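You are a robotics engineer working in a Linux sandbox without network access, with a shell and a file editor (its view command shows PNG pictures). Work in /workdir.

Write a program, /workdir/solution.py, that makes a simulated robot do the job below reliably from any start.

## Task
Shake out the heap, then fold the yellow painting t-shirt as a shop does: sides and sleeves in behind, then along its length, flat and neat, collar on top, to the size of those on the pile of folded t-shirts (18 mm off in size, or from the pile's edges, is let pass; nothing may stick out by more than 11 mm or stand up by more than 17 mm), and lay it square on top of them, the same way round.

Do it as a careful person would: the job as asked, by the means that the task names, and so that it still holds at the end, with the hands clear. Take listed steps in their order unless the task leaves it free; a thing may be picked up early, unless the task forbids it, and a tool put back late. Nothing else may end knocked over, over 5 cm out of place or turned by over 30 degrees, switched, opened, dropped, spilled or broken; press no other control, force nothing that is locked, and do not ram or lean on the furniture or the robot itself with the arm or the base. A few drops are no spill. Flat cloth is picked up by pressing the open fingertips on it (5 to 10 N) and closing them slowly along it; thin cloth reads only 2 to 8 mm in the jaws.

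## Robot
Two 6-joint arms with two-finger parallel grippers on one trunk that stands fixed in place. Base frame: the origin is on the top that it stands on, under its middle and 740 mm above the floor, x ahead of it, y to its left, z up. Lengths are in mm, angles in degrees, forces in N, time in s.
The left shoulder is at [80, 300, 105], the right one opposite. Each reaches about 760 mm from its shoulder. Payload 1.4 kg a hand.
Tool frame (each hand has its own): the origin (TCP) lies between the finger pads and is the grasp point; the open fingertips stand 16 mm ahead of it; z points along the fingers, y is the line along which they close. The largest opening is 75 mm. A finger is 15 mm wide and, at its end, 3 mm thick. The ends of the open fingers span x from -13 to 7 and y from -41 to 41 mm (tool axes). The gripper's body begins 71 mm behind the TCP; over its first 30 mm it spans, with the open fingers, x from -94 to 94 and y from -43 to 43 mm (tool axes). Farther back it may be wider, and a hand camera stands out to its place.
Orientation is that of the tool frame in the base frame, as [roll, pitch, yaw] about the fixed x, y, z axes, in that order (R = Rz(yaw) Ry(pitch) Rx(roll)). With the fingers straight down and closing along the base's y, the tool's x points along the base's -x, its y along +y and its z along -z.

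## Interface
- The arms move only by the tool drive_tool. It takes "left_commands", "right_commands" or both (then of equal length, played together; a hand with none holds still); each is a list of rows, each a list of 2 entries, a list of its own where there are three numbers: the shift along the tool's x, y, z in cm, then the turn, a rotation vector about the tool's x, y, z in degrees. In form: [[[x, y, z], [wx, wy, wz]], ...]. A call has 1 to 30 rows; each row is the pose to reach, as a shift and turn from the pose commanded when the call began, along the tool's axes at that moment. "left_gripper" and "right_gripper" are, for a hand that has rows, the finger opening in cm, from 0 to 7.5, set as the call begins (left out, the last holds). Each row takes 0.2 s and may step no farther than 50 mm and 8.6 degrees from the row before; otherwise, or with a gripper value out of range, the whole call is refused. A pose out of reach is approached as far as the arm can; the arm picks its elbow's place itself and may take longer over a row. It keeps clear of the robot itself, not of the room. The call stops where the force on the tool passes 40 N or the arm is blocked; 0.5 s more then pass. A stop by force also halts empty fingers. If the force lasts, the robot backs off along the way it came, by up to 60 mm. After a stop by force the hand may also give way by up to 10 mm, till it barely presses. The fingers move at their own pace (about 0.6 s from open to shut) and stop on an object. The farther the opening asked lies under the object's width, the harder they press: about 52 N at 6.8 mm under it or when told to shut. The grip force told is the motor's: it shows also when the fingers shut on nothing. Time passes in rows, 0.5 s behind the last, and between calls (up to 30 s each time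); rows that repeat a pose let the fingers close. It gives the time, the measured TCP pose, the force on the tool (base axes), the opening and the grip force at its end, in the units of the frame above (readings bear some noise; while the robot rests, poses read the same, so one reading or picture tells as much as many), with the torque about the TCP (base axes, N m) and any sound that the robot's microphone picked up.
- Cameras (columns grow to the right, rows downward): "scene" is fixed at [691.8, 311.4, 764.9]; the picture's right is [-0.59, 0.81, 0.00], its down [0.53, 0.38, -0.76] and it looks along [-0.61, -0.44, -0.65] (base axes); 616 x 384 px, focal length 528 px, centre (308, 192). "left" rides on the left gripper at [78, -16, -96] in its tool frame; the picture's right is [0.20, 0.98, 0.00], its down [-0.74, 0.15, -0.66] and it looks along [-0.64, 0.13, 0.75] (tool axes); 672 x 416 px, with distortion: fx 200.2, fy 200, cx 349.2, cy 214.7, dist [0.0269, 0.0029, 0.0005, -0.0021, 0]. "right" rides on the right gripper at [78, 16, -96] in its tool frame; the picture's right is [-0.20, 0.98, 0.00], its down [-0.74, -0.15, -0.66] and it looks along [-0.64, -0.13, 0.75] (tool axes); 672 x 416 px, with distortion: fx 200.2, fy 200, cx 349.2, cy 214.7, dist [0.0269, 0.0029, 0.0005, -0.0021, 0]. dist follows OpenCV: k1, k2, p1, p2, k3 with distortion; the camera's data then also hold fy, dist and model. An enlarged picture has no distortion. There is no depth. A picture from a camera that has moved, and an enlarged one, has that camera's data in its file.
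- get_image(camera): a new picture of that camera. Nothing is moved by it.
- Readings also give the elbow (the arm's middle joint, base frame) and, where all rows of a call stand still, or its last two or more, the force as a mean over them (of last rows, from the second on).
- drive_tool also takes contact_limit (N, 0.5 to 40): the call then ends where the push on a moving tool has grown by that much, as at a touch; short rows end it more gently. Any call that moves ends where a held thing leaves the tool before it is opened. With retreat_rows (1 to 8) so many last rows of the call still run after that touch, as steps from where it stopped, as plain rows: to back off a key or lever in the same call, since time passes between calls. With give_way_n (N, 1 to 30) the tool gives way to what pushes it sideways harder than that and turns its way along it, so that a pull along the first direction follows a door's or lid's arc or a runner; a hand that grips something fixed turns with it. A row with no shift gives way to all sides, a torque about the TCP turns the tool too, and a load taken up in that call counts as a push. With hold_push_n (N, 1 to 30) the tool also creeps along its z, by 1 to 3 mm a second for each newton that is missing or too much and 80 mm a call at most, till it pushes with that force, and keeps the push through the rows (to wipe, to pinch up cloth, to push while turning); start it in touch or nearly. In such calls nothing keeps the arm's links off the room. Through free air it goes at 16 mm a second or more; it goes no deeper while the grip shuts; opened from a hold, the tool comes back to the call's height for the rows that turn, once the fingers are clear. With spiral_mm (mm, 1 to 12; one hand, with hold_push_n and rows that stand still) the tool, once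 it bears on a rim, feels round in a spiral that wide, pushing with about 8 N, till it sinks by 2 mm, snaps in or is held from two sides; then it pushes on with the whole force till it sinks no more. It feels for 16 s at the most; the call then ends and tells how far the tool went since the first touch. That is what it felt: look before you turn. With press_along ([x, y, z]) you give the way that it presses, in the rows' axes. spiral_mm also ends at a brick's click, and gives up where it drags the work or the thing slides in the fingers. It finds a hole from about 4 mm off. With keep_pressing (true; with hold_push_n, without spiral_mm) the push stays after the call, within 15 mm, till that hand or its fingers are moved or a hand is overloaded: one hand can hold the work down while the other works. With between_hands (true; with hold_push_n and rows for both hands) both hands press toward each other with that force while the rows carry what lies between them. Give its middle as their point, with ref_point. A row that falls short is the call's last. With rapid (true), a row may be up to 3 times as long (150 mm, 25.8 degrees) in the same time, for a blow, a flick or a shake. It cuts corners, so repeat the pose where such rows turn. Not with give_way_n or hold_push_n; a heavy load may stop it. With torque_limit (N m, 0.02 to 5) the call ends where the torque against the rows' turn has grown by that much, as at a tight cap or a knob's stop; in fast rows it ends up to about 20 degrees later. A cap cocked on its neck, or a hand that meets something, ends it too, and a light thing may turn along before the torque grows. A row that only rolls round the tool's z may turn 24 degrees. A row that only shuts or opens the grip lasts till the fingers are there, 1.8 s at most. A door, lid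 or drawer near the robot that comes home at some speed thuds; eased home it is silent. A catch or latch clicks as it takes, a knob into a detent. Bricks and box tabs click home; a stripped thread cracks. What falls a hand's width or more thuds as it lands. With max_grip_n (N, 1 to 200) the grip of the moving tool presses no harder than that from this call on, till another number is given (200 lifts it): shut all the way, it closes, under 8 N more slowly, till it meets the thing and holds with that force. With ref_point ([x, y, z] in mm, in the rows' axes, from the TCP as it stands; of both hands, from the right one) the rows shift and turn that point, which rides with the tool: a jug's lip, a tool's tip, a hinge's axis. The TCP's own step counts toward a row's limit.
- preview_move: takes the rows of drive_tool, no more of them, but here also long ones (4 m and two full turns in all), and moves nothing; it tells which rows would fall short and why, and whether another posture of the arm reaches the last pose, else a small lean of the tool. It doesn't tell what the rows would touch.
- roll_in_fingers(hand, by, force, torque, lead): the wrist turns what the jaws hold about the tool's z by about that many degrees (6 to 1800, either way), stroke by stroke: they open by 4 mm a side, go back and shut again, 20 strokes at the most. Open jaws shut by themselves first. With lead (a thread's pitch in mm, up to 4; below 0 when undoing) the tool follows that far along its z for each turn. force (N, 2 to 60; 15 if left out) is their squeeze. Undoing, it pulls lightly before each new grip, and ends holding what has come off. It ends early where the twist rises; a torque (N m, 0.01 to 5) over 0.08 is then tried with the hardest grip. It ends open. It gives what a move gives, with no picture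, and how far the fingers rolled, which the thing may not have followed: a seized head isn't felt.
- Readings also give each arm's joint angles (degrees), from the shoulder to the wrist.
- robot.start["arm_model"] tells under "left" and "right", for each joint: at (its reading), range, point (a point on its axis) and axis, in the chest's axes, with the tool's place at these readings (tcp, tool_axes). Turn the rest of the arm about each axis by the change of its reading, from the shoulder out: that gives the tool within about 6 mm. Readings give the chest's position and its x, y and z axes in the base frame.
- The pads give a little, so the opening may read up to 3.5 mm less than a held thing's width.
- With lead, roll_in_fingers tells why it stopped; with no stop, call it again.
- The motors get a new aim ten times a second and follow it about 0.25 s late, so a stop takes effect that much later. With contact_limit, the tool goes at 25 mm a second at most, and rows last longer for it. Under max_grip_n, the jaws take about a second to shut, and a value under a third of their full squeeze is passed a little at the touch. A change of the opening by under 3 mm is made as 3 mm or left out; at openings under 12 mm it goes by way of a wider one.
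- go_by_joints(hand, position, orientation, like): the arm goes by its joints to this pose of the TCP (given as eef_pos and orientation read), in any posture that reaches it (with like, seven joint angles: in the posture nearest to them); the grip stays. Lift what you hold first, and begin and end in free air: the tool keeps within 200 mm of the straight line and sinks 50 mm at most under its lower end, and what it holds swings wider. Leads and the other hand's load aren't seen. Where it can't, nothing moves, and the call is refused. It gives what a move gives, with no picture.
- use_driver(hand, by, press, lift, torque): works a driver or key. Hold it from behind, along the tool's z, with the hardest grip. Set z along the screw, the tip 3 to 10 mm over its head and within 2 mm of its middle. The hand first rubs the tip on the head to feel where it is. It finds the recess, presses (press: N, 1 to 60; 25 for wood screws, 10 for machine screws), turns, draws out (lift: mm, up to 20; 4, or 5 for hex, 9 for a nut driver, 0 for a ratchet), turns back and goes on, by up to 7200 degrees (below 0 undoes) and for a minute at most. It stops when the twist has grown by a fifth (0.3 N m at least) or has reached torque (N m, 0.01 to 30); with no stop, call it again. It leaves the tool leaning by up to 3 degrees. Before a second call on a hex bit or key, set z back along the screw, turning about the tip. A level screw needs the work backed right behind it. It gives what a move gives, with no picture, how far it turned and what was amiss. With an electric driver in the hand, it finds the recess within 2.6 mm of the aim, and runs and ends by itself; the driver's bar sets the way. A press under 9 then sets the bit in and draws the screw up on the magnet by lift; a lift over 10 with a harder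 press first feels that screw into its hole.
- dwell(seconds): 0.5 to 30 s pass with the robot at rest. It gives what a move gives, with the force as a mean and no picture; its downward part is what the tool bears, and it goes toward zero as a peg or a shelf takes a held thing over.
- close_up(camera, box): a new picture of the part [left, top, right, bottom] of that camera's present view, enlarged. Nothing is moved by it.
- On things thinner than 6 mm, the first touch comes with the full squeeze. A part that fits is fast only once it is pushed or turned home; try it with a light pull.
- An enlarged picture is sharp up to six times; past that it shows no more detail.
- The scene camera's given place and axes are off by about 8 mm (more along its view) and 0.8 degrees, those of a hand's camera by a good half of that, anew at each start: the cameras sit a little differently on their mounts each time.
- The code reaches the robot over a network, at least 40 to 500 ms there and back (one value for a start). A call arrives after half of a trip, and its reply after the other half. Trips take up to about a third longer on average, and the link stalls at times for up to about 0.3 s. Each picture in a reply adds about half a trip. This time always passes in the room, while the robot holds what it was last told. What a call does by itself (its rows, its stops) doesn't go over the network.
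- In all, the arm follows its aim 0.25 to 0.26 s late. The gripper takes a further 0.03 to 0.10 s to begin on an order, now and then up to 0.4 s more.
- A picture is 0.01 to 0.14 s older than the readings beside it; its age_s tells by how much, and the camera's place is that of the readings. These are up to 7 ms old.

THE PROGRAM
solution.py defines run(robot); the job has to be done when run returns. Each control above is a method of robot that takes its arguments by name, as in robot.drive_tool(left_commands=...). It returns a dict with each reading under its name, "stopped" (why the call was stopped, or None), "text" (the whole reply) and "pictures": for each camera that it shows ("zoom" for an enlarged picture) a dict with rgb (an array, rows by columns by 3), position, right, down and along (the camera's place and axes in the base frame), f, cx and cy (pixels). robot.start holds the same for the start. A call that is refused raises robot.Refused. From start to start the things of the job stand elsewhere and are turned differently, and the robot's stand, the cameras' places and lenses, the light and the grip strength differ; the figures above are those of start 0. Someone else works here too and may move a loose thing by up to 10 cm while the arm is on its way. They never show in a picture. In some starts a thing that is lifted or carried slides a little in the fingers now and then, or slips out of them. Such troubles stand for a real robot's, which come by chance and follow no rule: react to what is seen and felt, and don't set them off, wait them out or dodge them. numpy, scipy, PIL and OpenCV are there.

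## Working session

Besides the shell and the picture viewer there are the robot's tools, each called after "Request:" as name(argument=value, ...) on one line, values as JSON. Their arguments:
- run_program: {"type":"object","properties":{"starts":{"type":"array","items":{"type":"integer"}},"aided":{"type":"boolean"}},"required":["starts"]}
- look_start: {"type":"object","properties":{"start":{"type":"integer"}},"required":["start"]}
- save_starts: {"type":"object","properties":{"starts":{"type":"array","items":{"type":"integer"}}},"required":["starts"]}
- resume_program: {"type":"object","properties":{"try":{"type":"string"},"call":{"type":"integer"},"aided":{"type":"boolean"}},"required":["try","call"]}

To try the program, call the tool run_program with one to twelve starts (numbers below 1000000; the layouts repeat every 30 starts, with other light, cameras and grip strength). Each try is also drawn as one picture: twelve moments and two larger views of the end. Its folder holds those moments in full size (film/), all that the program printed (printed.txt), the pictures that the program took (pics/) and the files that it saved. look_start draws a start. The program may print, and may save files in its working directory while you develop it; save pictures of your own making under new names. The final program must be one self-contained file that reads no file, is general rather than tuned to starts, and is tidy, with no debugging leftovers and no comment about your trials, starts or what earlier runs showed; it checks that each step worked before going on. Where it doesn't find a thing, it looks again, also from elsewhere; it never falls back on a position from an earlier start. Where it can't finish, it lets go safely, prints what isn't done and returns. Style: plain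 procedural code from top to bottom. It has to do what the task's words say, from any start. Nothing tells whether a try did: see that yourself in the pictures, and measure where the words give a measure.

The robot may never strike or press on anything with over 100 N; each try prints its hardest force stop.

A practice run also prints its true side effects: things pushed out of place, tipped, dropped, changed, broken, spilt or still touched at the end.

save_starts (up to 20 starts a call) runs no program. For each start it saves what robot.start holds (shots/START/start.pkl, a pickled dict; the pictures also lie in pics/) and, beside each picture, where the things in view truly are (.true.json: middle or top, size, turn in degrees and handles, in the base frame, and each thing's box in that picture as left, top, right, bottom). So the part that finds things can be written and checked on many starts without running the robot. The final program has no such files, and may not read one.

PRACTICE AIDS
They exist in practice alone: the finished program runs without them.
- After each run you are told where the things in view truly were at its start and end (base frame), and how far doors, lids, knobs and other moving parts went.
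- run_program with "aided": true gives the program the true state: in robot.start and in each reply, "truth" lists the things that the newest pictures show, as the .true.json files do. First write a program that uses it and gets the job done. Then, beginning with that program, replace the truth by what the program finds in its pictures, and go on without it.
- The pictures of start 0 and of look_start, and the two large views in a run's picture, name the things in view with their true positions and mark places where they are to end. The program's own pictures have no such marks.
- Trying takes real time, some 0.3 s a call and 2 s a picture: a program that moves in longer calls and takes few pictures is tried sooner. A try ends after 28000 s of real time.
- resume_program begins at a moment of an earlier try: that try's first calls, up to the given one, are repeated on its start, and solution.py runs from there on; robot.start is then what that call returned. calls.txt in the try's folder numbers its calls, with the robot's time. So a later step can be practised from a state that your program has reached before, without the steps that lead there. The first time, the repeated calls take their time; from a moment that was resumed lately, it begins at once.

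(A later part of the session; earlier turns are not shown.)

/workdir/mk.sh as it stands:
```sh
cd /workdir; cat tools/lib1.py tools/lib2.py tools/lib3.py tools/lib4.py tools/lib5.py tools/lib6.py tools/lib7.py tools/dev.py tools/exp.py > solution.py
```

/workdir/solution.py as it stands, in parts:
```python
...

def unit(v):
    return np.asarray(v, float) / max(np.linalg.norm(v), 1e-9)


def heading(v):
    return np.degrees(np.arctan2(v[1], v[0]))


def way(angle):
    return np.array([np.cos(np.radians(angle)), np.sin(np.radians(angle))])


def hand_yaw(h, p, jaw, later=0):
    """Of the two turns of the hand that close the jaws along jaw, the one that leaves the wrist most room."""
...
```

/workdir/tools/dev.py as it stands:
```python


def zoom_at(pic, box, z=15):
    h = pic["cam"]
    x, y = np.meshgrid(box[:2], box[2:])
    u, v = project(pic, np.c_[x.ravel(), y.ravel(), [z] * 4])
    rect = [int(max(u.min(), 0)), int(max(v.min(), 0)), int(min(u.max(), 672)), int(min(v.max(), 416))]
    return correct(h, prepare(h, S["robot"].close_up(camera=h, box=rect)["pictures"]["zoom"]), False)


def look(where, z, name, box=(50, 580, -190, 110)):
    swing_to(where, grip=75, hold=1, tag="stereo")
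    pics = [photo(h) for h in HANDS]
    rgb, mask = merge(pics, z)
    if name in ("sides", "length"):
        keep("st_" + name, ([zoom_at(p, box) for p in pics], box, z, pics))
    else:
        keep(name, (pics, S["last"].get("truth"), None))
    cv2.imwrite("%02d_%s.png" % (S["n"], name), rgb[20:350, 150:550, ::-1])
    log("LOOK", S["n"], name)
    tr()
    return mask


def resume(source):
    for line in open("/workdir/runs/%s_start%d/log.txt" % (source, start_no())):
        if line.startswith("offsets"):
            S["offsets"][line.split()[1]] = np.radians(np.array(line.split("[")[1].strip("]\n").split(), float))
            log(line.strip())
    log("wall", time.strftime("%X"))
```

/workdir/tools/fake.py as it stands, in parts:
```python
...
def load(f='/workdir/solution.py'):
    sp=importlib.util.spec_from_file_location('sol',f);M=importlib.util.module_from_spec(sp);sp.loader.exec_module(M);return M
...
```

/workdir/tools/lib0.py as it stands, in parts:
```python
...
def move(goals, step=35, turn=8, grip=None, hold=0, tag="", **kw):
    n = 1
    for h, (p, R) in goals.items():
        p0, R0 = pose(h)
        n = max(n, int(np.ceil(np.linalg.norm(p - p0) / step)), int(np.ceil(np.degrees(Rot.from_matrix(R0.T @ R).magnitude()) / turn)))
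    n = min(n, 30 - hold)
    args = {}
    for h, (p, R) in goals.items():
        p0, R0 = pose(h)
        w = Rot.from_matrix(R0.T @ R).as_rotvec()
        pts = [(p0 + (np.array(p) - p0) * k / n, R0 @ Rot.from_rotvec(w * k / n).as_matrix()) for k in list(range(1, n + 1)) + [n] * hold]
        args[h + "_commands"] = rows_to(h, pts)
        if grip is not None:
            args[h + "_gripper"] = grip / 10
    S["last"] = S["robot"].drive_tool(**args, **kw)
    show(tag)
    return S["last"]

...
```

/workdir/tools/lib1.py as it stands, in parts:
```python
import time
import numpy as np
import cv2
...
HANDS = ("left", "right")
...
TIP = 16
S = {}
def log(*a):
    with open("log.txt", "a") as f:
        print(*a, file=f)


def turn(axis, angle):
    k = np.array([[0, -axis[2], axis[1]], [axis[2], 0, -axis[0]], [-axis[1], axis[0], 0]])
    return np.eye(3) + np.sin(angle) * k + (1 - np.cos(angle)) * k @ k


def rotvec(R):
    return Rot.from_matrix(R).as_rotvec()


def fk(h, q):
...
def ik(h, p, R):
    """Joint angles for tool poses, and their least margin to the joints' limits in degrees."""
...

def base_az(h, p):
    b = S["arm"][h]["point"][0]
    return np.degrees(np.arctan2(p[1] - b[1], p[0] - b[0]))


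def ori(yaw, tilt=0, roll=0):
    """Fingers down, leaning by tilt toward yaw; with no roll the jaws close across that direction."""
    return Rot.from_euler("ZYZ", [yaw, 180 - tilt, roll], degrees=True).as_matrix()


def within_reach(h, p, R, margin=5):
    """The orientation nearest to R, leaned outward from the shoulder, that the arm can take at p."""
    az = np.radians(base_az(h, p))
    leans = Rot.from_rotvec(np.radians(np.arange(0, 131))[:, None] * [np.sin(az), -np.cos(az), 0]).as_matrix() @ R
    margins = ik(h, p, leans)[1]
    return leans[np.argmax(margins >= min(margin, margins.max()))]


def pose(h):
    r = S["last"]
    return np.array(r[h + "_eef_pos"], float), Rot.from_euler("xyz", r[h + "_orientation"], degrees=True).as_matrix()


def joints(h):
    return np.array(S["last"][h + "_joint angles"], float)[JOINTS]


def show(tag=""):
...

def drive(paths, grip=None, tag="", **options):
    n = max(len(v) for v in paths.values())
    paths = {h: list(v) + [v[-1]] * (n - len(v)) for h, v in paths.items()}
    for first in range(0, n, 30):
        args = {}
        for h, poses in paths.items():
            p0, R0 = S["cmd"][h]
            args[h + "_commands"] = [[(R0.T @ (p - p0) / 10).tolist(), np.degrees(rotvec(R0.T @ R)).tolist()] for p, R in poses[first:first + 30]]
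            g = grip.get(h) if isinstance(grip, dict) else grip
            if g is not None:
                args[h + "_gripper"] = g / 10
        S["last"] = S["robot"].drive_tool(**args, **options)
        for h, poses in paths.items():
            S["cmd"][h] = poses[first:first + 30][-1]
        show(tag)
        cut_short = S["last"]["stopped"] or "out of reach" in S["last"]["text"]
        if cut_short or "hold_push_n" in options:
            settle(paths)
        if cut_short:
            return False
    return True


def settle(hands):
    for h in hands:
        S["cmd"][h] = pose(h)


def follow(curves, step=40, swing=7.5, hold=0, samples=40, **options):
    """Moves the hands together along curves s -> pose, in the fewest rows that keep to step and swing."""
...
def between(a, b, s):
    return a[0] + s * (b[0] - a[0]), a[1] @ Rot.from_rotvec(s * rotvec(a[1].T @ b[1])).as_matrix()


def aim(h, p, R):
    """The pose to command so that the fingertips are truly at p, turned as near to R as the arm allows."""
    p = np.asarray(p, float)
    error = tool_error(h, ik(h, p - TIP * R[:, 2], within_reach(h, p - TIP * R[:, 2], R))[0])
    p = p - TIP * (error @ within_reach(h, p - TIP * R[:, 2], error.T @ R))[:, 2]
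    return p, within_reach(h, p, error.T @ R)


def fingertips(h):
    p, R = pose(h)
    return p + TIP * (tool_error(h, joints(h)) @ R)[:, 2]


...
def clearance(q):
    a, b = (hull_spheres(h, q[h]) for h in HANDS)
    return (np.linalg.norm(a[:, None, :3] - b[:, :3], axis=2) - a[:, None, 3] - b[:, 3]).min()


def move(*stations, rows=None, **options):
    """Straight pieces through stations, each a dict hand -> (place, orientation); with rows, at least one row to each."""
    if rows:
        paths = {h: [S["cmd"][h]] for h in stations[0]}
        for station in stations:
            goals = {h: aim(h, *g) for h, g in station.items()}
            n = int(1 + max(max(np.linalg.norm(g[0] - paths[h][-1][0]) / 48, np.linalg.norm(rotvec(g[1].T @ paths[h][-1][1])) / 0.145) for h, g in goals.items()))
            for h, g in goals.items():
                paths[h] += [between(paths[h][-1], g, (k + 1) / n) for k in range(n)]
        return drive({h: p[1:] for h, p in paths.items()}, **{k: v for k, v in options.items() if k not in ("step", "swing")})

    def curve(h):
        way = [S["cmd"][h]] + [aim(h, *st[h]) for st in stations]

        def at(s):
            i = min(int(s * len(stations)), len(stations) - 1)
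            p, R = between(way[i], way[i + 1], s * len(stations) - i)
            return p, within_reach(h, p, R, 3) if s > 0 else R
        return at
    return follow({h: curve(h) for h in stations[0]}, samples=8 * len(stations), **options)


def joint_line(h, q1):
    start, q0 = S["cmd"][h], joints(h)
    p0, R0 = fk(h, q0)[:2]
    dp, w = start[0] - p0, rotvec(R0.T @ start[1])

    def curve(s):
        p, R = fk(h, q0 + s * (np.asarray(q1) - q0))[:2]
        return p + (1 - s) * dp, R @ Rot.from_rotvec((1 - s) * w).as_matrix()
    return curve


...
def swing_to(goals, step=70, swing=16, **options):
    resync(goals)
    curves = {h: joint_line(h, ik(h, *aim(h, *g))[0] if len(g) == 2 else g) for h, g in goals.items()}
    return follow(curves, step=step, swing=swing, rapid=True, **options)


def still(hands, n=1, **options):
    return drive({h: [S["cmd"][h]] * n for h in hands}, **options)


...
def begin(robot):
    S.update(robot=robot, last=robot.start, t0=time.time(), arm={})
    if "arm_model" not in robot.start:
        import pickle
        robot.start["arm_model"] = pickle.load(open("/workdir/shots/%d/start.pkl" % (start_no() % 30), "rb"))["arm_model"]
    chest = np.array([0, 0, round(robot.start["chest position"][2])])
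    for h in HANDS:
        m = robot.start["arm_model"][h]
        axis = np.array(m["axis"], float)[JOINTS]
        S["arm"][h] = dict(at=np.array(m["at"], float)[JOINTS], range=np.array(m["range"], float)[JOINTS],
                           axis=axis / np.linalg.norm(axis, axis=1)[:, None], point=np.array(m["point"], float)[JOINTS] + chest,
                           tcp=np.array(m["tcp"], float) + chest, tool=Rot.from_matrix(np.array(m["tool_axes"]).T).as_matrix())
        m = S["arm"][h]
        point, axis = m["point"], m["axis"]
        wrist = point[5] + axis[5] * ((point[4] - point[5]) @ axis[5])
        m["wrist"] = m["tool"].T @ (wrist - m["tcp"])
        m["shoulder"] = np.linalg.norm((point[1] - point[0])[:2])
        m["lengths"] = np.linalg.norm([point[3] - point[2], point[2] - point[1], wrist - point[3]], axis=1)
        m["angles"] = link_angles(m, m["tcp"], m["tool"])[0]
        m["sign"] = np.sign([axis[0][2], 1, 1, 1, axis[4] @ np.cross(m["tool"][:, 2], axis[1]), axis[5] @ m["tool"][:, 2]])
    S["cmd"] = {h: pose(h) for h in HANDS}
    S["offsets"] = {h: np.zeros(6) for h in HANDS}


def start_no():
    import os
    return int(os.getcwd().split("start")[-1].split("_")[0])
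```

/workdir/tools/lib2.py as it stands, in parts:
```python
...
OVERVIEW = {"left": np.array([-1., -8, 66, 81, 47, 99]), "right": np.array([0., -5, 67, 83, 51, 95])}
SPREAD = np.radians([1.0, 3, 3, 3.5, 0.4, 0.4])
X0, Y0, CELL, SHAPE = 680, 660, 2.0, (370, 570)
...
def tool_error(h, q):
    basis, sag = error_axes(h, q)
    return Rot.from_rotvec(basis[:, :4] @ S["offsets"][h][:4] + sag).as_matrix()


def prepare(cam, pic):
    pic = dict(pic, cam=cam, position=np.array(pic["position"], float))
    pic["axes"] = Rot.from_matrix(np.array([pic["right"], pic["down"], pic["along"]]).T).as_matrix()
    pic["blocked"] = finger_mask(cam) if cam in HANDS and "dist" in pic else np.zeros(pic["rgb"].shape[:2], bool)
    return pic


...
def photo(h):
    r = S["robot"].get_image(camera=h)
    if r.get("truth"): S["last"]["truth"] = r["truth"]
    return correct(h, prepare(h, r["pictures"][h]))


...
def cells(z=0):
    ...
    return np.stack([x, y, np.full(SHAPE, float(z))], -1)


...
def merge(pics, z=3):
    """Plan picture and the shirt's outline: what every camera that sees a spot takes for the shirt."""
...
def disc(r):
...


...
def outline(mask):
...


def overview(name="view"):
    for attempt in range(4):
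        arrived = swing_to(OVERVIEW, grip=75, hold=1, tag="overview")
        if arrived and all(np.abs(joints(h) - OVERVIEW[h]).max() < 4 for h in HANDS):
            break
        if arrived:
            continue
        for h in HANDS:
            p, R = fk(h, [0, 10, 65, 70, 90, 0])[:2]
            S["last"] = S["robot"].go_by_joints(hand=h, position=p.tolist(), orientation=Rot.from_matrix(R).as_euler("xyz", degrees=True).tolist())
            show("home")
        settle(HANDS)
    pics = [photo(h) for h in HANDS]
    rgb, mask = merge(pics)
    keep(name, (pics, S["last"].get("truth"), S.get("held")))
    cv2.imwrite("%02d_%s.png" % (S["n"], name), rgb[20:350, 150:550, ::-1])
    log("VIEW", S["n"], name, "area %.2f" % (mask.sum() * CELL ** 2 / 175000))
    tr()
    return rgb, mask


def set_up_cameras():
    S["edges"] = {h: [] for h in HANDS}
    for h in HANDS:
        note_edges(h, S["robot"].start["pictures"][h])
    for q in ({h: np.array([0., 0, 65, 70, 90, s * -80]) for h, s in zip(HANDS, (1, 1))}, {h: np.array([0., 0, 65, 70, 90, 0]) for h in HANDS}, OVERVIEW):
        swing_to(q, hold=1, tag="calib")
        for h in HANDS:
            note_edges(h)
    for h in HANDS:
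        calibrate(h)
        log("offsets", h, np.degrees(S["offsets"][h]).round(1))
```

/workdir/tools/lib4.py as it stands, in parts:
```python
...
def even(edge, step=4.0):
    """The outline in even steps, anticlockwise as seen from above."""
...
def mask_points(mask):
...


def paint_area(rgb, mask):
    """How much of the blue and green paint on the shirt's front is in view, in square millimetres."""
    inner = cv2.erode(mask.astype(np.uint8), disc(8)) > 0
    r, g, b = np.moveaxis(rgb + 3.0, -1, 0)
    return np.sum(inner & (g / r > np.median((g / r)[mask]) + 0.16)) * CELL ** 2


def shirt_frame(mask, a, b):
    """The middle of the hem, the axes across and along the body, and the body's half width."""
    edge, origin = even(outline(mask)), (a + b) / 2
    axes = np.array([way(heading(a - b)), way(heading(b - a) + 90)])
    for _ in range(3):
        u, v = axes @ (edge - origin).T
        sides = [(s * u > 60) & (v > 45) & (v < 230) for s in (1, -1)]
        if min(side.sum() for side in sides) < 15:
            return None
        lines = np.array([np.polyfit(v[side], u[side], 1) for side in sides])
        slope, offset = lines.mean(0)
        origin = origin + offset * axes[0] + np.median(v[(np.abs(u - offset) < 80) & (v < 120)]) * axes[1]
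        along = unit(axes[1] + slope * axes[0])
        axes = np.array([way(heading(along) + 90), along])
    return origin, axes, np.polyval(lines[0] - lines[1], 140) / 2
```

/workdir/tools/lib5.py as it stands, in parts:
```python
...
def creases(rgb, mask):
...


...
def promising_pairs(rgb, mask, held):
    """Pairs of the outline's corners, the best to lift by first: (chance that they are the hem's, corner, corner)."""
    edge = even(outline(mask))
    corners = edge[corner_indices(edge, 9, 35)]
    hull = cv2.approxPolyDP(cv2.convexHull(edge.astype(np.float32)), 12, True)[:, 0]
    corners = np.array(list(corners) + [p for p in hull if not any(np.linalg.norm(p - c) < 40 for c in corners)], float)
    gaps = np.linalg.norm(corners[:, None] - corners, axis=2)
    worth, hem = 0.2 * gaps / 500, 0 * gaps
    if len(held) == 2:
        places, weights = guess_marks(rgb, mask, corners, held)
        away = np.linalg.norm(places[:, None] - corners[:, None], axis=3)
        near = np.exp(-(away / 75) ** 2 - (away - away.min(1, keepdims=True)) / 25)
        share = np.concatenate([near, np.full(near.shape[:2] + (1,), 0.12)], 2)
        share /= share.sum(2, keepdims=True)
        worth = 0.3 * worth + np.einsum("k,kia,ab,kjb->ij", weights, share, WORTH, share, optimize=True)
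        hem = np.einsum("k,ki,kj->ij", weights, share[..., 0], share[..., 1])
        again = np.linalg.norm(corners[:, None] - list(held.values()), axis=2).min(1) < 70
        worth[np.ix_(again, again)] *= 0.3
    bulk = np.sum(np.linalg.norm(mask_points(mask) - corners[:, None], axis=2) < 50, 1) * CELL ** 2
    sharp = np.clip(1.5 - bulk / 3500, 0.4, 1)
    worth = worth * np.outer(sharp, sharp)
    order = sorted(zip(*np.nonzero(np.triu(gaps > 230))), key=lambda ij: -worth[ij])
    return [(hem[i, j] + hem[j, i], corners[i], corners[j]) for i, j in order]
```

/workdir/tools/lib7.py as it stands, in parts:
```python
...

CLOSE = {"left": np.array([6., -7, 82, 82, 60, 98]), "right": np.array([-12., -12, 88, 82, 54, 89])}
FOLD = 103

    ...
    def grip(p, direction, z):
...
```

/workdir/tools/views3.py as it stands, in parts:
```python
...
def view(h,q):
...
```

```bash
cd /workdir; mkdir -p tools/old; cp tools/lib?.py tools/dev.py tools/old/
python - <<'F'
import re
s=open('tools/lib1.py').read()
# move the development helpers out of the first part
def cut(s,name):
    m=re.search(r'\n\ndef %s\(.*?(?=\n\n\ndef |\Z)'%name,s,re.S);return s[:m.start()]+s[m.end()+1:],m.group(0)
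for n in ('log','show','truth','tr','start_no'):
    s,_=cut(s,n)
s=s.replace('import time\n','')
s=s.replace('def drive(paths, grip=None, tag="", **options):','def drive(paths, grip=None, **options):\n    """Plays the lists of poses, hand -> poses; tells whether they ran to their end."""\n    tag = options.pop("tag", "")  #dev')
s=s.replace('        show(tag)\n','        show(tag)  #dev\n')
s=s.replace('''            g = grip.get(h) if isinstance(grip, dict) else grip
            if g is not None:
                args[h + "_gripper"] = g / 10
''','''            if grip is not None:
                args[h + "_gripper"] = grip / 10
''')
s=s.replace('        if cut_short or "hold_push_n" in options:\n            settle(paths)\n        if cut_short:\n            return False','        if cut_short:\n            settle(paths)\n            return False')
a=s.index('def move(');b=s.index('def joint_line')
s=s[:a]+'''def move(*stations, **options):
    """Straight pieces through stations, each a dict hand -> (place of the fingertips, orientation)."""
    def curve(h):
        poses = [S["cmd"][h]] + [aim(h, *station[h]) for station in stations]

        def at(s):
            i = min(int(s * len(stations)), len(stations) - 1)
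            p, R = between(poses[i], poses[i + 1], s * len(stations) - i)
            return p, within_reach(h, p, R, 3) if s > 0 else R
        return at
    return follow({h: curve(h) for h in stations[0]}, samples=8 * len(stations), **options)


def step_through(*stations, **options):
    """Like move, but with a row of its own for each station, so that close stations are taken slowly."""
    paths = {h: [S["cmd"][h]] for h in stations[0]}
    for station in stations:
        goals = {h: aim(h, *goal) for h, goal in station.items()}
        n = int(1 + max(max(np.linalg.norm(p - paths[h][-1][0]) / 48, np.linalg.norm(rotvec(R.T @ paths[h][-1][1])) / 0.145)
                        for h, (p, R) in goals.items()))
        for h, goal in goals.items():
            paths[h] += [between(paths[h][-1], goal, (k + 1) / n) for k in range(n)]
    return drive({h: path[1:] for h, path in paths.items()}, **options)


'''+s[b:]
s=s.replace('''    S.update(robot=robot, last=robot.start, t0=time.time(), arm={})
    if "arm_model" not in robot.start:
        import pickle
        robot.start["arm_model"] = pickle.load(open("/workdir/shots/%d/start.pkl" % (start_no() % 30), "rb"))["arm_model"]
''','''    S.update(robot=robot, last=robot.start, arm={}, held={})
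    dev_begin(robot)  #dev
''')
s=s.replace('''def base_az(h, p):
    b = S["arm"][h]["point"][0]
    return np.degrees(np.arctan2(p[1] - b[1], p[0] - b[0]))
''','''def base_az(h, p):
    return heading(p[:2] - S["arm"][h]["point"][0][:2])


def base_distance(h, p):
    return np.linalg.norm(p[:2] - S["arm"][h]["point"][0][:2])
''')
s=s.replace('def turn(axis, angle):','''def unit(v):
    return np.asarray(v, float) / max(np.linalg.norm(v), 1e-9)


def heading(v):
    return np.degrees(np.arctan2(v[1], v[0]))


def way(angle):
    return np.array([np.cos(np.radians(angle)), np.sin(np.radians(angle))])


def turn(axis, angle):''')
open('tools/lib1.py','w').write(s.rstrip('\n')+'\n')

s=open('tools/lib2.py').read()
s,_=cut(s,'keep')
s=s.replace('''    if r.get("truth"): S["last"]["truth"] = r["truth"]
''','''    if r.get("truth"): S["last"]["truth"] = r["truth"]  #dev
''')
a=s.index('def overview');b=s.index('def set_up_cameras')
s=s[:a]+'''def look(poses=OVERVIEW, z=3):
    """Takes both hands up and clear, and gives the plan picture at height z with the shirt's outline."""
    for attempt in range(4):
        arrived = swing_to(poses, grip=75, hold=1, tag="look")
        if arrived and all(np.abs(joints(h) - poses[h]).max() < 4 for h in HANDS):
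            break
        if not arrived:
            for h in HANDS:
                p, R = fk(h, [0, 10, 65, 70, 90, 0])[:2]
                angles = Rot.from_matrix(R).as_euler("xyz", degrees=True)
                S["last"] = S["robot"].go_by_joints(hand=h, position=p.tolist(), orientation=angles.tolist())
                show("home")  #dev
            settle(HANDS)
    pics = [photo(h) for h in HANDS]
    dev_look(pics, z)  #dev
    return merge(pics, z)


'''+s[b:]
s=s.replace('''    for q in ({h: np.array([0., 0, 65, 70, 90, s * -80]) for h, s in zip(HANDS, (1, 1))}, {h: np.array([0., 0, 65, 70, 90, 0]) for h in HANDS}, OVERVIEW):''',
'''    pic, (p, R) = prepare("left", S["robot"].start["pictures"]["left"]), pose("left")
    S["mount"] = dict(pic, position=R.T @ (pic["position"] - p), axes=R.T @ pic["axes"])
    for q in [{h: np.array([0., 0, 65, 70, 90, roll]) for h in HANDS} for roll in (-80, 0)] + [OVERVIEW]:''')
s=s.replace('''np.degrees(S["offsets"][h]).round(1))''','''np.degrees(S["offsets"][h]).round(1))  #dev''')
s=s.replace('''SPREAD = np''','''CLOSE = {"left": np.array([6., -7, 82, 82, 60, 98]), "right": np.array([-12., -12, 88, 82, 54, 89])}
SPREAD = np''')
open('tools/lib2.py','w').write(s.rstrip('\n')+'\n')
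F
cat > tools/lib3.py <<'F'


# ---------------------------------------------------------------- handling the cloth

def camera_clear(h, p, yaw):
    """The turn nearest to yaw at which the hand's camera stays off the arm's own shoulder."""
    az, r = base_az(h, p), base_distance(h, p)
    least = np.degrees(np.arccos(np.clip((r * r + 78 ** 2 - 106 ** 2) / (2 * 78 * r), -1, 1)))
    return az + np.copysign(np.clip(abs(yaw - az), least, 104), yaw - az)


def hand_yaw(h, p, jaw, later=0):
    """Of the two turns of the hand that close the jaws along jaw, the one that leaves the wrist most room."""
    az = base_az(h, p) - later / 2
    return az + (jaw - 90 - az + 90) % 180 - 90


def upright(h, p, yaw):
    return ori(camera_clear(h, p, yaw))


def leaning(yaw, lean):
    """The hand turned by yaw, its fingers pointing down and, by as many degrees as lean is long, along lean."""
    return Rot.from_rotvec([lean[1], -lean[0], 0], degrees=True).as_matrix() @ ori(yaw)


def easy_lean(h, p, yaw, lean):
    """As much of the lean as the arm can give at p without strain."""
    for share in (1, 0.8, 0.6, 0.4, 0.2):
        R = leaning(yaw, share * lean)
        q, margin = ik(h, p - TIP * R[:, 2], within_reach(h, p - TIP * R[:, 2], R))
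        if margin > 4 and q[1] > -55 and abs(q[0]) < 95 and q[2] < 160:
            return R
    return ori(yaw)


def holds(h):
    return 0.9 < S["last"][h + "_opening"] < 30


def press_on(targets, z, width):
    """Comes down from above and presses the open fingertips on the cloth; targets are hand -> (place, orientation)."""
    def at(height):
        return {h: (np.r_[p, z + height], R) for h, (p, R) in targets.items()}
    if not swing_to(at(75), grip=width, hold=1, tag="over"):
        return False
    for h in targets:
        S["cmd"][h] = (S["cmd"][h][0] + [0.7, 0.7, 0] * (pose(h)[0] - S["cmd"][h][0]), S["cmd"][h][1])
    step_through(at(32), at(12), at(5), at(-1), tag="press")
    return True


def pinch(targets, z=0, width=36):
    """Pinches the cloth and tells which hands hold it."""
    if not press_on(targets, z, width):
        return []
    still(targets, 1, grip=0, tag="shut")
    return [h for h in targets if holds(h)]


def true_turn(h):
    return tool_error(h, joints(h)) @ S["cmd"][h][1]


def lift_off(hands):
    move({h: (fingertips(h) + [0, 0, 70], true_turn(h)) for h in hands}, step=45, tag="off")


def let_go(hands, width=36):
    still(hands, 1, grip=width, tag="open")
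    lift_off(hands)


def stand_aside(h):
    q = np.array([-25., 0, 65, 70, 90, 0])
    if np.abs(joints(h) - q).max() > 5:
        swing_to({h: q}, grip=75, tag="aside")


def other(h):
    return HANDS[h == "left"]


def slide(h, p, shift, z=2, jaw=0):
    """Presses one hand on the cloth and slides it along."""
    R = upright(h, p + shift, hand_yaw(h, p + shift, jaw))
    if press_on({h: (p, R)}, z + 1, 24):
        move({h: (np.r_[p + shift, z], R)}, step=20, hold=1, tag="slide")
        step_through({h: (np.r_[p + shift, z + 15], R)}, {h: (np.r_[p + shift, z + 78], R)}, tag="off")


def shake(hands, stroke):
    def curve(h, p0, R0):
        def at(s):
            p = p0 + np.array(stroke) * np.sin(2 * np.pi * s) ** 2
            return p, within_reach(h, p, R0, 3)
        return at
    follow({h: curve(h, *S["cmd"][h]) for h in hands}, step=np.linalg.norm(stroke) / 1.95, swing=22, rapid=True, tag="shake")


def lag():
    """How far the taut cloth keeps the hands from going apart as told."""
    return sum(s * (S["cmd"][h][0] - pose(h)[0])[1] for h, s in zip(HANDS, (1, -1)))


def swivel_of(grips):
    return (90 - heading(grips["left"][0] - grips["right"][0]) + 180) % 360 - 180


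def spread_out(grips, hem_chance, left_limit=999):
    """Lifts the shirt by two places, draws it taut, shakes it and drags it out on the table; tells how it was laid.

    Held by the hem it is laid "in", toward the robot, else "out", away from it."""
    swivel = swivel_of(grips)
    yaws = {h: hand_yaw(h, p, jaw, swivel) for h, (p, jaw) in grips.items()}
    got = pinch({h: (p, upright(h, p, yaws[h])) for h, (p, jaw) in grips.items()})
    half, y, lay = np.linalg.norm(grips["left"][0] - grips["right"][0]) / 2 - 10, -25, "out"
    yaws = {h: np.clip(yaws[h] + swivel, *limits) for h, limits in zip(HANDS, ((-90, 45), (-45, 90)))}

    def nearest(z):
        return max(115, 60 + np.sqrt(max((140 + z / 6) ** 2 - (300 - abs(y) - half) ** 2, 0)))

    def pair(x, z):
        places = {h: np.array([max(x, nearest(z)), y + s * half, z]) for h, s in zip(HANDS, (1, -1))}
        return {h: (p, upright(h, p, yaws[h])) for h, p in places.items()}

    def both():
        return all(holds(h) for h in HANDS)
    if got:
        move({h: (np.r_[grips[h][0], 60], true_turn(h)) for h in HANDS}, grip=0, step=45, tag="lift")
    if not both() and hem_chance > 0.3 and S["misses"] < 2:
        S["misses"] += 1
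        if got:
            move({h: (np.r_[grips[h][0], 12], true_turn(h)) for h in HANDS}, step=45, tag="back")
        let_go(HANDS)
        return "missed"
    S["misses"] = 0
    if both():
        move(pair(340, 200), pair(380, 380), step=48, swing=8.2, tag="up")
    while both() and lag() < 12 and half < 250:
        half = min(half + (20 if hem_chance > 0.3 and half < 180 else 28), 265)
        move(pair(380, 380), hold=1, tag="stretch")
    if both():
        half -= max(lag() - 8, 0) / 2
        lay = "in" if half < 200 and hem_chance > (0.15 if 145 < half < 182 else 0.5) else "out"
        if lay == "in":
            y = np.clip(S["pile_edge"] - 270, -70, -15)
        else:
            y = max(min(0, min(S["pile_edge"] - 45, left_limit) - half), half - 360)
        log("half", round(half), lay, round(y))  #dev
        move(pair(380, 505 if lay == "in" or half < 140 else 440), step=48, swing=8.2, tag="high")
        shake(HANDS, (-110, 0, -20))
    if lay == "in":
        x = nearest(8)
        path = [(570, 490), (570, 330), (440, 150), (x + 130, 85), (x + 35, 50)]
        ending = [(x + 52, 10), (x + 52, 8), (x + 25, 8), (x, 8)]
    else:
        drop = np.interp(half, [120, 160], [500, 375])
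        x = max(nearest(drop), 220)
        path = [(x, max(drop, 430)), (x, drop), (0.55 * x + 225, 0.72 * drop), (0.2 * x + 400, 0.36 * drop), (490, 25)]
        ending = [(505, 8)]
    if both():
        move(*[pair(*station) for station in path], step=48, swing=8.2, tag="lay")
    if both():
        half -= max(lag() - 6, 0) / 2
        step_through(*[pair(*station) for station in ending], tag="down")
    got = [h for h in HANDS if holds(h)]
    if len(got) == 1:
        hang_out(got[0])
        return "one"
    S["held"] = {h: fingertips(h)[:2] for h in got}
    let_go(HANDS)
    return lay if got else "dropped"


def hang_out(h):
    """Lifts the shirt by one place, shakes it and drags it out across the table."""
    side = 1 if h == "left" else -1
    stand_aside(other(h))

    def at(y, z, yaw):
        return {h: (np.array([320, y, z]), ori(-side * yaw))}
    move(at(-60, 300, 50), at(-60 - 130 * side, 510, 50), step=48, swing=8.2, tag="up")
    shake([h], (0, 110 * side, -20))
    end = min(-60 + 220 * side, S["pile_edge"] - 70)
    move(at(-60 - 150 * side, 400, 50), at(-60 + 10 * side, 150, 40), at(end, 10, 20), step=48, swing=8.2, tag="lay")
    S["held"] = {h: np.array([320, end])}
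    let_go([h])


def grip_at(mask, p, inset, across=True):
    """Where and how to pinch the shirt at the part of its outline nearest to p: (place, direction of the jaws)."""
    points, edge = mask_points(mask), outline(mask)
    p = edge[np.argmin(np.linalg.norm(edge - p, axis=1))]
    near = points[np.linalg.norm(points - p, axis=1) < 50]
    d = unit(near.mean(0) - p)
    narrow = len(near) * CELL ** 2 < 1500
    return p + (inset + 5 * narrow) * d, heading(d) + 90 * (narrow or not across)


def can_pinch(h, p, yaw):
    """The joint angles for a pinch at p, or None where the hand can't pinch there."""
    tcp, R = aim(h, np.r_[p, 0], upright(h, p, yaw))
    q, margin = ik(h, tcp, R)
    return q if margin >= 3 and R[2, 2] < -0.82 and 100 < p[0] < 535 and base_distance(h, p) > 128 else None


def room_for(grips):
    """Tells whether both hands reach their grips and keep clear of each other on the way."""
    swivel = swivel_of(grips)
    q = {h: can_pinch(h, p, hand_yaw(h, p, jaw, swivel)) for h, (p, jaw) in grips.items()}
    if abs(swivel) > 115 or any(v is None for v in q.values()):
        return False
    return all(clearance({h: OVERVIEW[h] + s * (q[h] - OVERVIEW[h]) for h in HANDS}) > 55 for s in (1, 0.9, 0.75, 0.5))


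def two_grips(mask, left, right, shift=0):
    """Grips near two places of the outline that the hands can take together once the shirt has been shifted."""
    for inset in (20 + 7 * S["misses"], 37):
        for across in ((True, True), (True, False), (False, True), (False, False)):
            grips = {}
            for h, corner, a in zip(HANDS, (left, right), across):
                p, jaw = grip_at(mask, corner, inset, a)
                grips[h] = (p + shift, jaw if base_distance(h, p + shift) < 510 else base_az(h, p + shift) + 90)
            if room_for(grips):
                return grips
    return None


def hem_grips(mask, left, right):
    """Shallow grips across a straight edge between two corners, so that no flap is left to roll under."""
    middle, across = (left + right) / 2, unit(left - right)
    inward = way(heading(across) + 90)
    inward *= np.sign((mask_points(mask).mean(0) - middle) @ inward)
    u, v = in_frame(even(outline(mask), 2), (middle, np.array([across, inward])))
    sides = [(s * u > 110) & (s * u < 215) & (v > 15) & (v < 45) for s in (1, -1)]
    if not all(side.any() for side in sides):
        return None
    at = np.linspace(np.median(u[sides[0]]) - 20, np.median(u[sides[1]]) + 20, 9)
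    edge = np.array([v[np.abs(u - a) < 4].min(initial=999) for a in at])
    if np.ptp(edge) > 28 or abs(edge.mean()) > 30 or not 255 < np.ptp(at) < 335:
        return None
    bite = 9 + 7 * S["misses"]
    grips = {h: (middle + at[k] * across + (edge[k] + bite) * inward, heading(inward)) for h, k in zip(HANDS, (0, -1))}
    return grips if room_for(grips) and all(base_distance(h, p) < 540 for h, (p, jaw) in grips.items()) else None
F
python - <<'F'
s=open('/workdir/tools/lib4.py').read()
s=s.replace('def paint_area','''def area(mask):
    return mask.sum() * CELL ** 2


def in_frame(points, frame):
    """Places as (across, along) from a frame's origin; a frame begins with its origin and its two axes."""
    return np.moveaxis((points[..., :2] - frame[0]) @ frame[1].T, -1, 0)


def axes_along(angle):
    return np.array([way(angle + 90), way(angle)])


def paint_area''')
s=s.replace('''        along = unit(axes[1] + slope * axes[0])
        axes = np.array([way(heading(along) + 90), along])
''','''        axes = axes_along(heading(axes[1] + slope * axes[0]))
''')
s+='''

def fit_box(mask):
    """The middle of a roughly square-cornered outline, its axes across and along, and its half sizes."""
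    edge = even(outline(mask), 2)
    centre, _, angle = cv2.minAreaRect(edge.astype(np.float32))
    centre, angle = np.array(centre), (angle + 45) % 90 - 45
    for _ in range(3):
        axes = axes_along(angle)
        u, v = in_frame(edge, (centre, axes))
        between_ends = np.abs(v) < 0.35 * np.ptp(v)
        (slope, left), (other_slope, right) = (np.polyfit(v[k], u[k], 1) for k in (between_ends & (u > 0), between_ends & (u < 0)))
        near, far = np.percentile(v[np.abs(u) < 0.35 * np.ptp(u)], [10, 85])
        centre = centre + np.array([left + right, near + far]) / 2 @ axes
        angle += np.degrees(slope + other_slope) / 2
    return centre, axes_along(angle), np.array([left - right, far - near]) / 2 + CELL / 2


def side_at(u, v, side, at, reach=6):
    """How far out the outline lies on one side (1 left, -1 right) about that place along the shirt."""
    return (side * u[np.abs(v - at) < reach]).max(initial=0)
'''
open('/workdir/tools/lib4.py','w').write(s)
s=open('/workdir/tools/lib5.py').read()
s=s.replace('''the best to lift by first: (chance that they are the hem's, corner, corner)."""''','''the best to lift by first: (corner, corner, chance that they are the hem's)."""''')
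s=s.replace('[(hem[i, j] + hem[j, i], corners[i], corners[j]) for i, j in order]','[(corners[i], corners[j], hem[i, j] + hem[j, i]) for i, j in order]')
open('/workdir/tools/lib5.py','w').write(s)
F
cat > tools/lib6.py <<'F'


# ---------------------------------------------------------------- shaking out

def shake_by_one(mask):
    """Shakes the shirt out by a place that stands far out from its middle and was not held last."""
    edge = outline(mask)
    score = np.linalg.norm(edge - mask_points(mask).mean(0), axis=1)
    for held in S["held"].values():
        score -= 1000 * (np.linalg.norm(edge - held, axis=1) < 80)
    for k in np.argsort(-score)[::5]:
        p, jaw = grip_at(mask, edge[k], 24 + 12 * (S["misses"] % 4))
        for h in (HANDS if p[1] > -40 else HANDS[::-1]):
            yaw = hand_yaw(h, p, jaw)
            if can_pinch(h, p, yaw) is not None:
                stand_aside(other(h))
                if pinch({h: (p, upright(h, p, yaw))}, height_at(p), 46):
                    S["misses"] = 0
                    hang_out(h)
                else:
                    S["misses"] += 1
                    let_go([h])
                return


def corner_toward(mask, p, direction, reach):
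    """Of the outline near p, the place that stands out farthest in that direction."""
    edge = even(outline(mask))
    return edge[np.argmax(edge @ unit(direction) - 10 * np.maximum(np.linalg.norm(edge - p, axis=1) - reach, 0))]


def grips_on(mask, a, b, hem_chance, either=True):
    """Grips at two corners, the first for the left hand unless either hand may take it."""
    orders = [(a, b)] if not either else [(a, b), (b, a)] if a[1] > b[1] else [(b, a), (a, b)]
    for left, right in orders:
        grips = (hem_chance > 0.3 and hem_grips(mask, left, right)) or two_grips(mask, left, right)
        if grips:
            return grips
    return None


def bring_within_reach(mask, a, b, hem_chance, either=True):
    """Slides the shirt until the hands can take two corners together; gives its new outline and the grips."""
    middle = (a + b) / 2
    inward = -np.sign(middle[1])
    for shift in sorted((np.array([-x, inward * y]) for x in (0, 35, 70) for y in (0, 60, 120, 170)), key=np.linalg.norm)[1:]:
        if not (two_grips(mask, a, b, shift) or (either and two_grips(mask, b, a, shift))):
            continue
        shift = shift + 20 * unit(shift)
        inner = mask_points(cv2.erode(mask.astype(np.uint8), disc(12)))
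        if not len(inner):
            break
        p = inner[np.argmin(np.linalg.norm(inner - middle - 150 * unit(shift), axis=1))]
        h = "left" if p[1] + shift[1] / 2 > 0 else "right"
        if any(can_pinch(h, q, hand_yaw(h, p + shift, 0)) is None for q in (p, p + shift)):
            continue
        log("shift", p.round(), shift.round())  #dev
        stand_aside(other(h))
        slide(h, p, shift)
        S["held"] = {hand: place + shift for hand, place in S["held"].items()}
        outward = unit(middle - mask_points(mask).mean(0))
        mask = look()[1]
        a, b = (corner_toward(mask, c + shift, outward + unit(c - middle), 60) for c in (a, b))
        return mask, grips_on(mask, a, b, hem_chance, either)
    return mask, None


def take_pair(mask, a, b, hem_chance, either=True):
    grips = grips_on(mask, a, b, hem_chance, either)
    return (mask, grips) if grips else bring_within_reach(mask, a, b, hem_chance, either)


def flaw_of(rgb, mask, frame):
    """How far the shirt is from lying flat with both sleeves out; under 1 it is fit to be folded."""
    u, v = in_frame(cells(), frame)
    halves = [np.ptp(u[mask & (np.abs(v - at) < 5)]) / 2 for at in (60, 120, 180, 220)]
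    sleeves = [(s * u[mask & (v > 230)]).max() - frame[2] for s in (1, -1)]
    short = min(458, 595 - frame[0][0]) - v[mask].max()
    dark, inner = creases(rgb, mask)
    rough = 100 * np.mean(dark[(inner > 0) & (np.abs(u) < 140) & (v > 40) & (v < 400)] > 0.07)
    flaws = [(174 - min(halves)) / 12, (max(halves[:3]) - 176) / 10, 22 / max(min(sleeves), 1), short / 13, rough / 1.1, abs(heading(frame[1][1])) / 10]
    log("flaws", np.int32(halves), np.int32(sleeves), "x0", round(frame[0][0]), round(v[mask].max()), round(rough, 1), round(heading(frame[1][1])), np.round(flaws, 1))  #dev
    return max(flaws)


def cuffs(mask, frame):
    edge = even(outline(mask))
    u, v = in_frame(edge, frame)
    return [edge[np.argmax(side * u + 0.35 * v - 1000 * ((v < 250) | (edge[:, 0] > 535)))] for side in (1, -1)]


def flatten(laid):
    """Shakes the shirt out until it lies flat on its front, its hem toward the robot; gives its outline and frame."""
    tries = 0
    while S["last"]["clock"] < TIME_LIMIT:
        S["name"] = laid  #dev
        rgb, mask = look()
        if area(mask) < 5000:
            mask = search()
            if mask is None:
                return None
        grips, hem_chance, limit = None, 0, 999
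        frame = shirt_frame(mask, S["held"]["left"], S["held"]["right"]) if laid == "in" else None
        if frame and frame[2] > 145 and in_frame(mask_points(mask), frame)[1].max() > 340:
            tries = 0
            log("paint", paint_area(rgb, mask))  #dev
            if paint_area(rgb, mask) > 120:
                # Hung by one side and then by the hem, it comes to lie on its other face.
                corner, limit = corner_toward(mask, S["held"]["left"], frame[1][0] - frame[1][1], 60), 90
                for at in (340, 370, 300, 260):
                    grips = grips or two_grips(mask, corner, frame[0] + [frame[2] + 10, at] @ frame[1])
            elif flaw_of(rgb, mask, frame) < 1 + 0.15 * S["polished"]:
                return mask, frame
            else:
                S["polished"] += 1
                mask, grips = take_pair(mask, *cuffs(mask, frame), 0)
        elif laid == "side":
            far, hem_chance = S["held"]["left"], 1
            mask, grips = take_pair(mask, corner_toward(mask, far - [290, 0], [-1, 0.8], 110), corner_toward(mask, far, [1, 1], 60), 1, False)
        elif laid == "top":
            points, hem_chance = mask_points(mask), 0.6
            mask, grips = take_pair(mask, *[corner_toward(mask, points.mean(0), [-1, 0.7 * s], 400) for s in (1, -1)], hem_chance)
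        elif area(mask) > 30000 and tries % 6 < 5:
            for n, (a, b, hem_chance) in enumerate(promising_pairs(rgb, mask, S["held"])[:12]):
                if n == 0 and len(S["held"]) == 2:
                    mask, grips = take_pair(mask, a, b, hem_chance)
                else:
                    grips = grips_on(mask, a, b, hem_chance)
                if grips:
                    break
        tries += 1
        if not grips:
            shake_by_one(mask)
            laid = "one"
            continue
        log("grips", round(hem_chance, 2), {h: (np.int32(g[0]).tolist(), round(g[1])) for h, g in grips.items()})  #dev
        result = spread_out(grips, hem_chance, limit)
        if result != "missed":
            laid = "side" if result == "out" and limit < 999 else result
    return None


def search():
    """Looks for the shirt to both sides of the usual view."""
    for angle in (-30, 30):
        mask = look({h: q + [angle, 0, 0, 0, 0, 0] if h == "left" and angle < 0 else q for h, q in OVERVIEW.items()})[1]
        if area(mask) > 5000:
            return mask
    return None


def reopen(mask, a, b):
    """Shakes the shirt out again by two places near its shoulders; tells how it then lies."""
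    grips = two_grips(mask, a, b)
    laid = spread_out(grips, 0) if grips else "heap"
    return "top" if laid == "out" else laid
F
```

```text
(no output)
```

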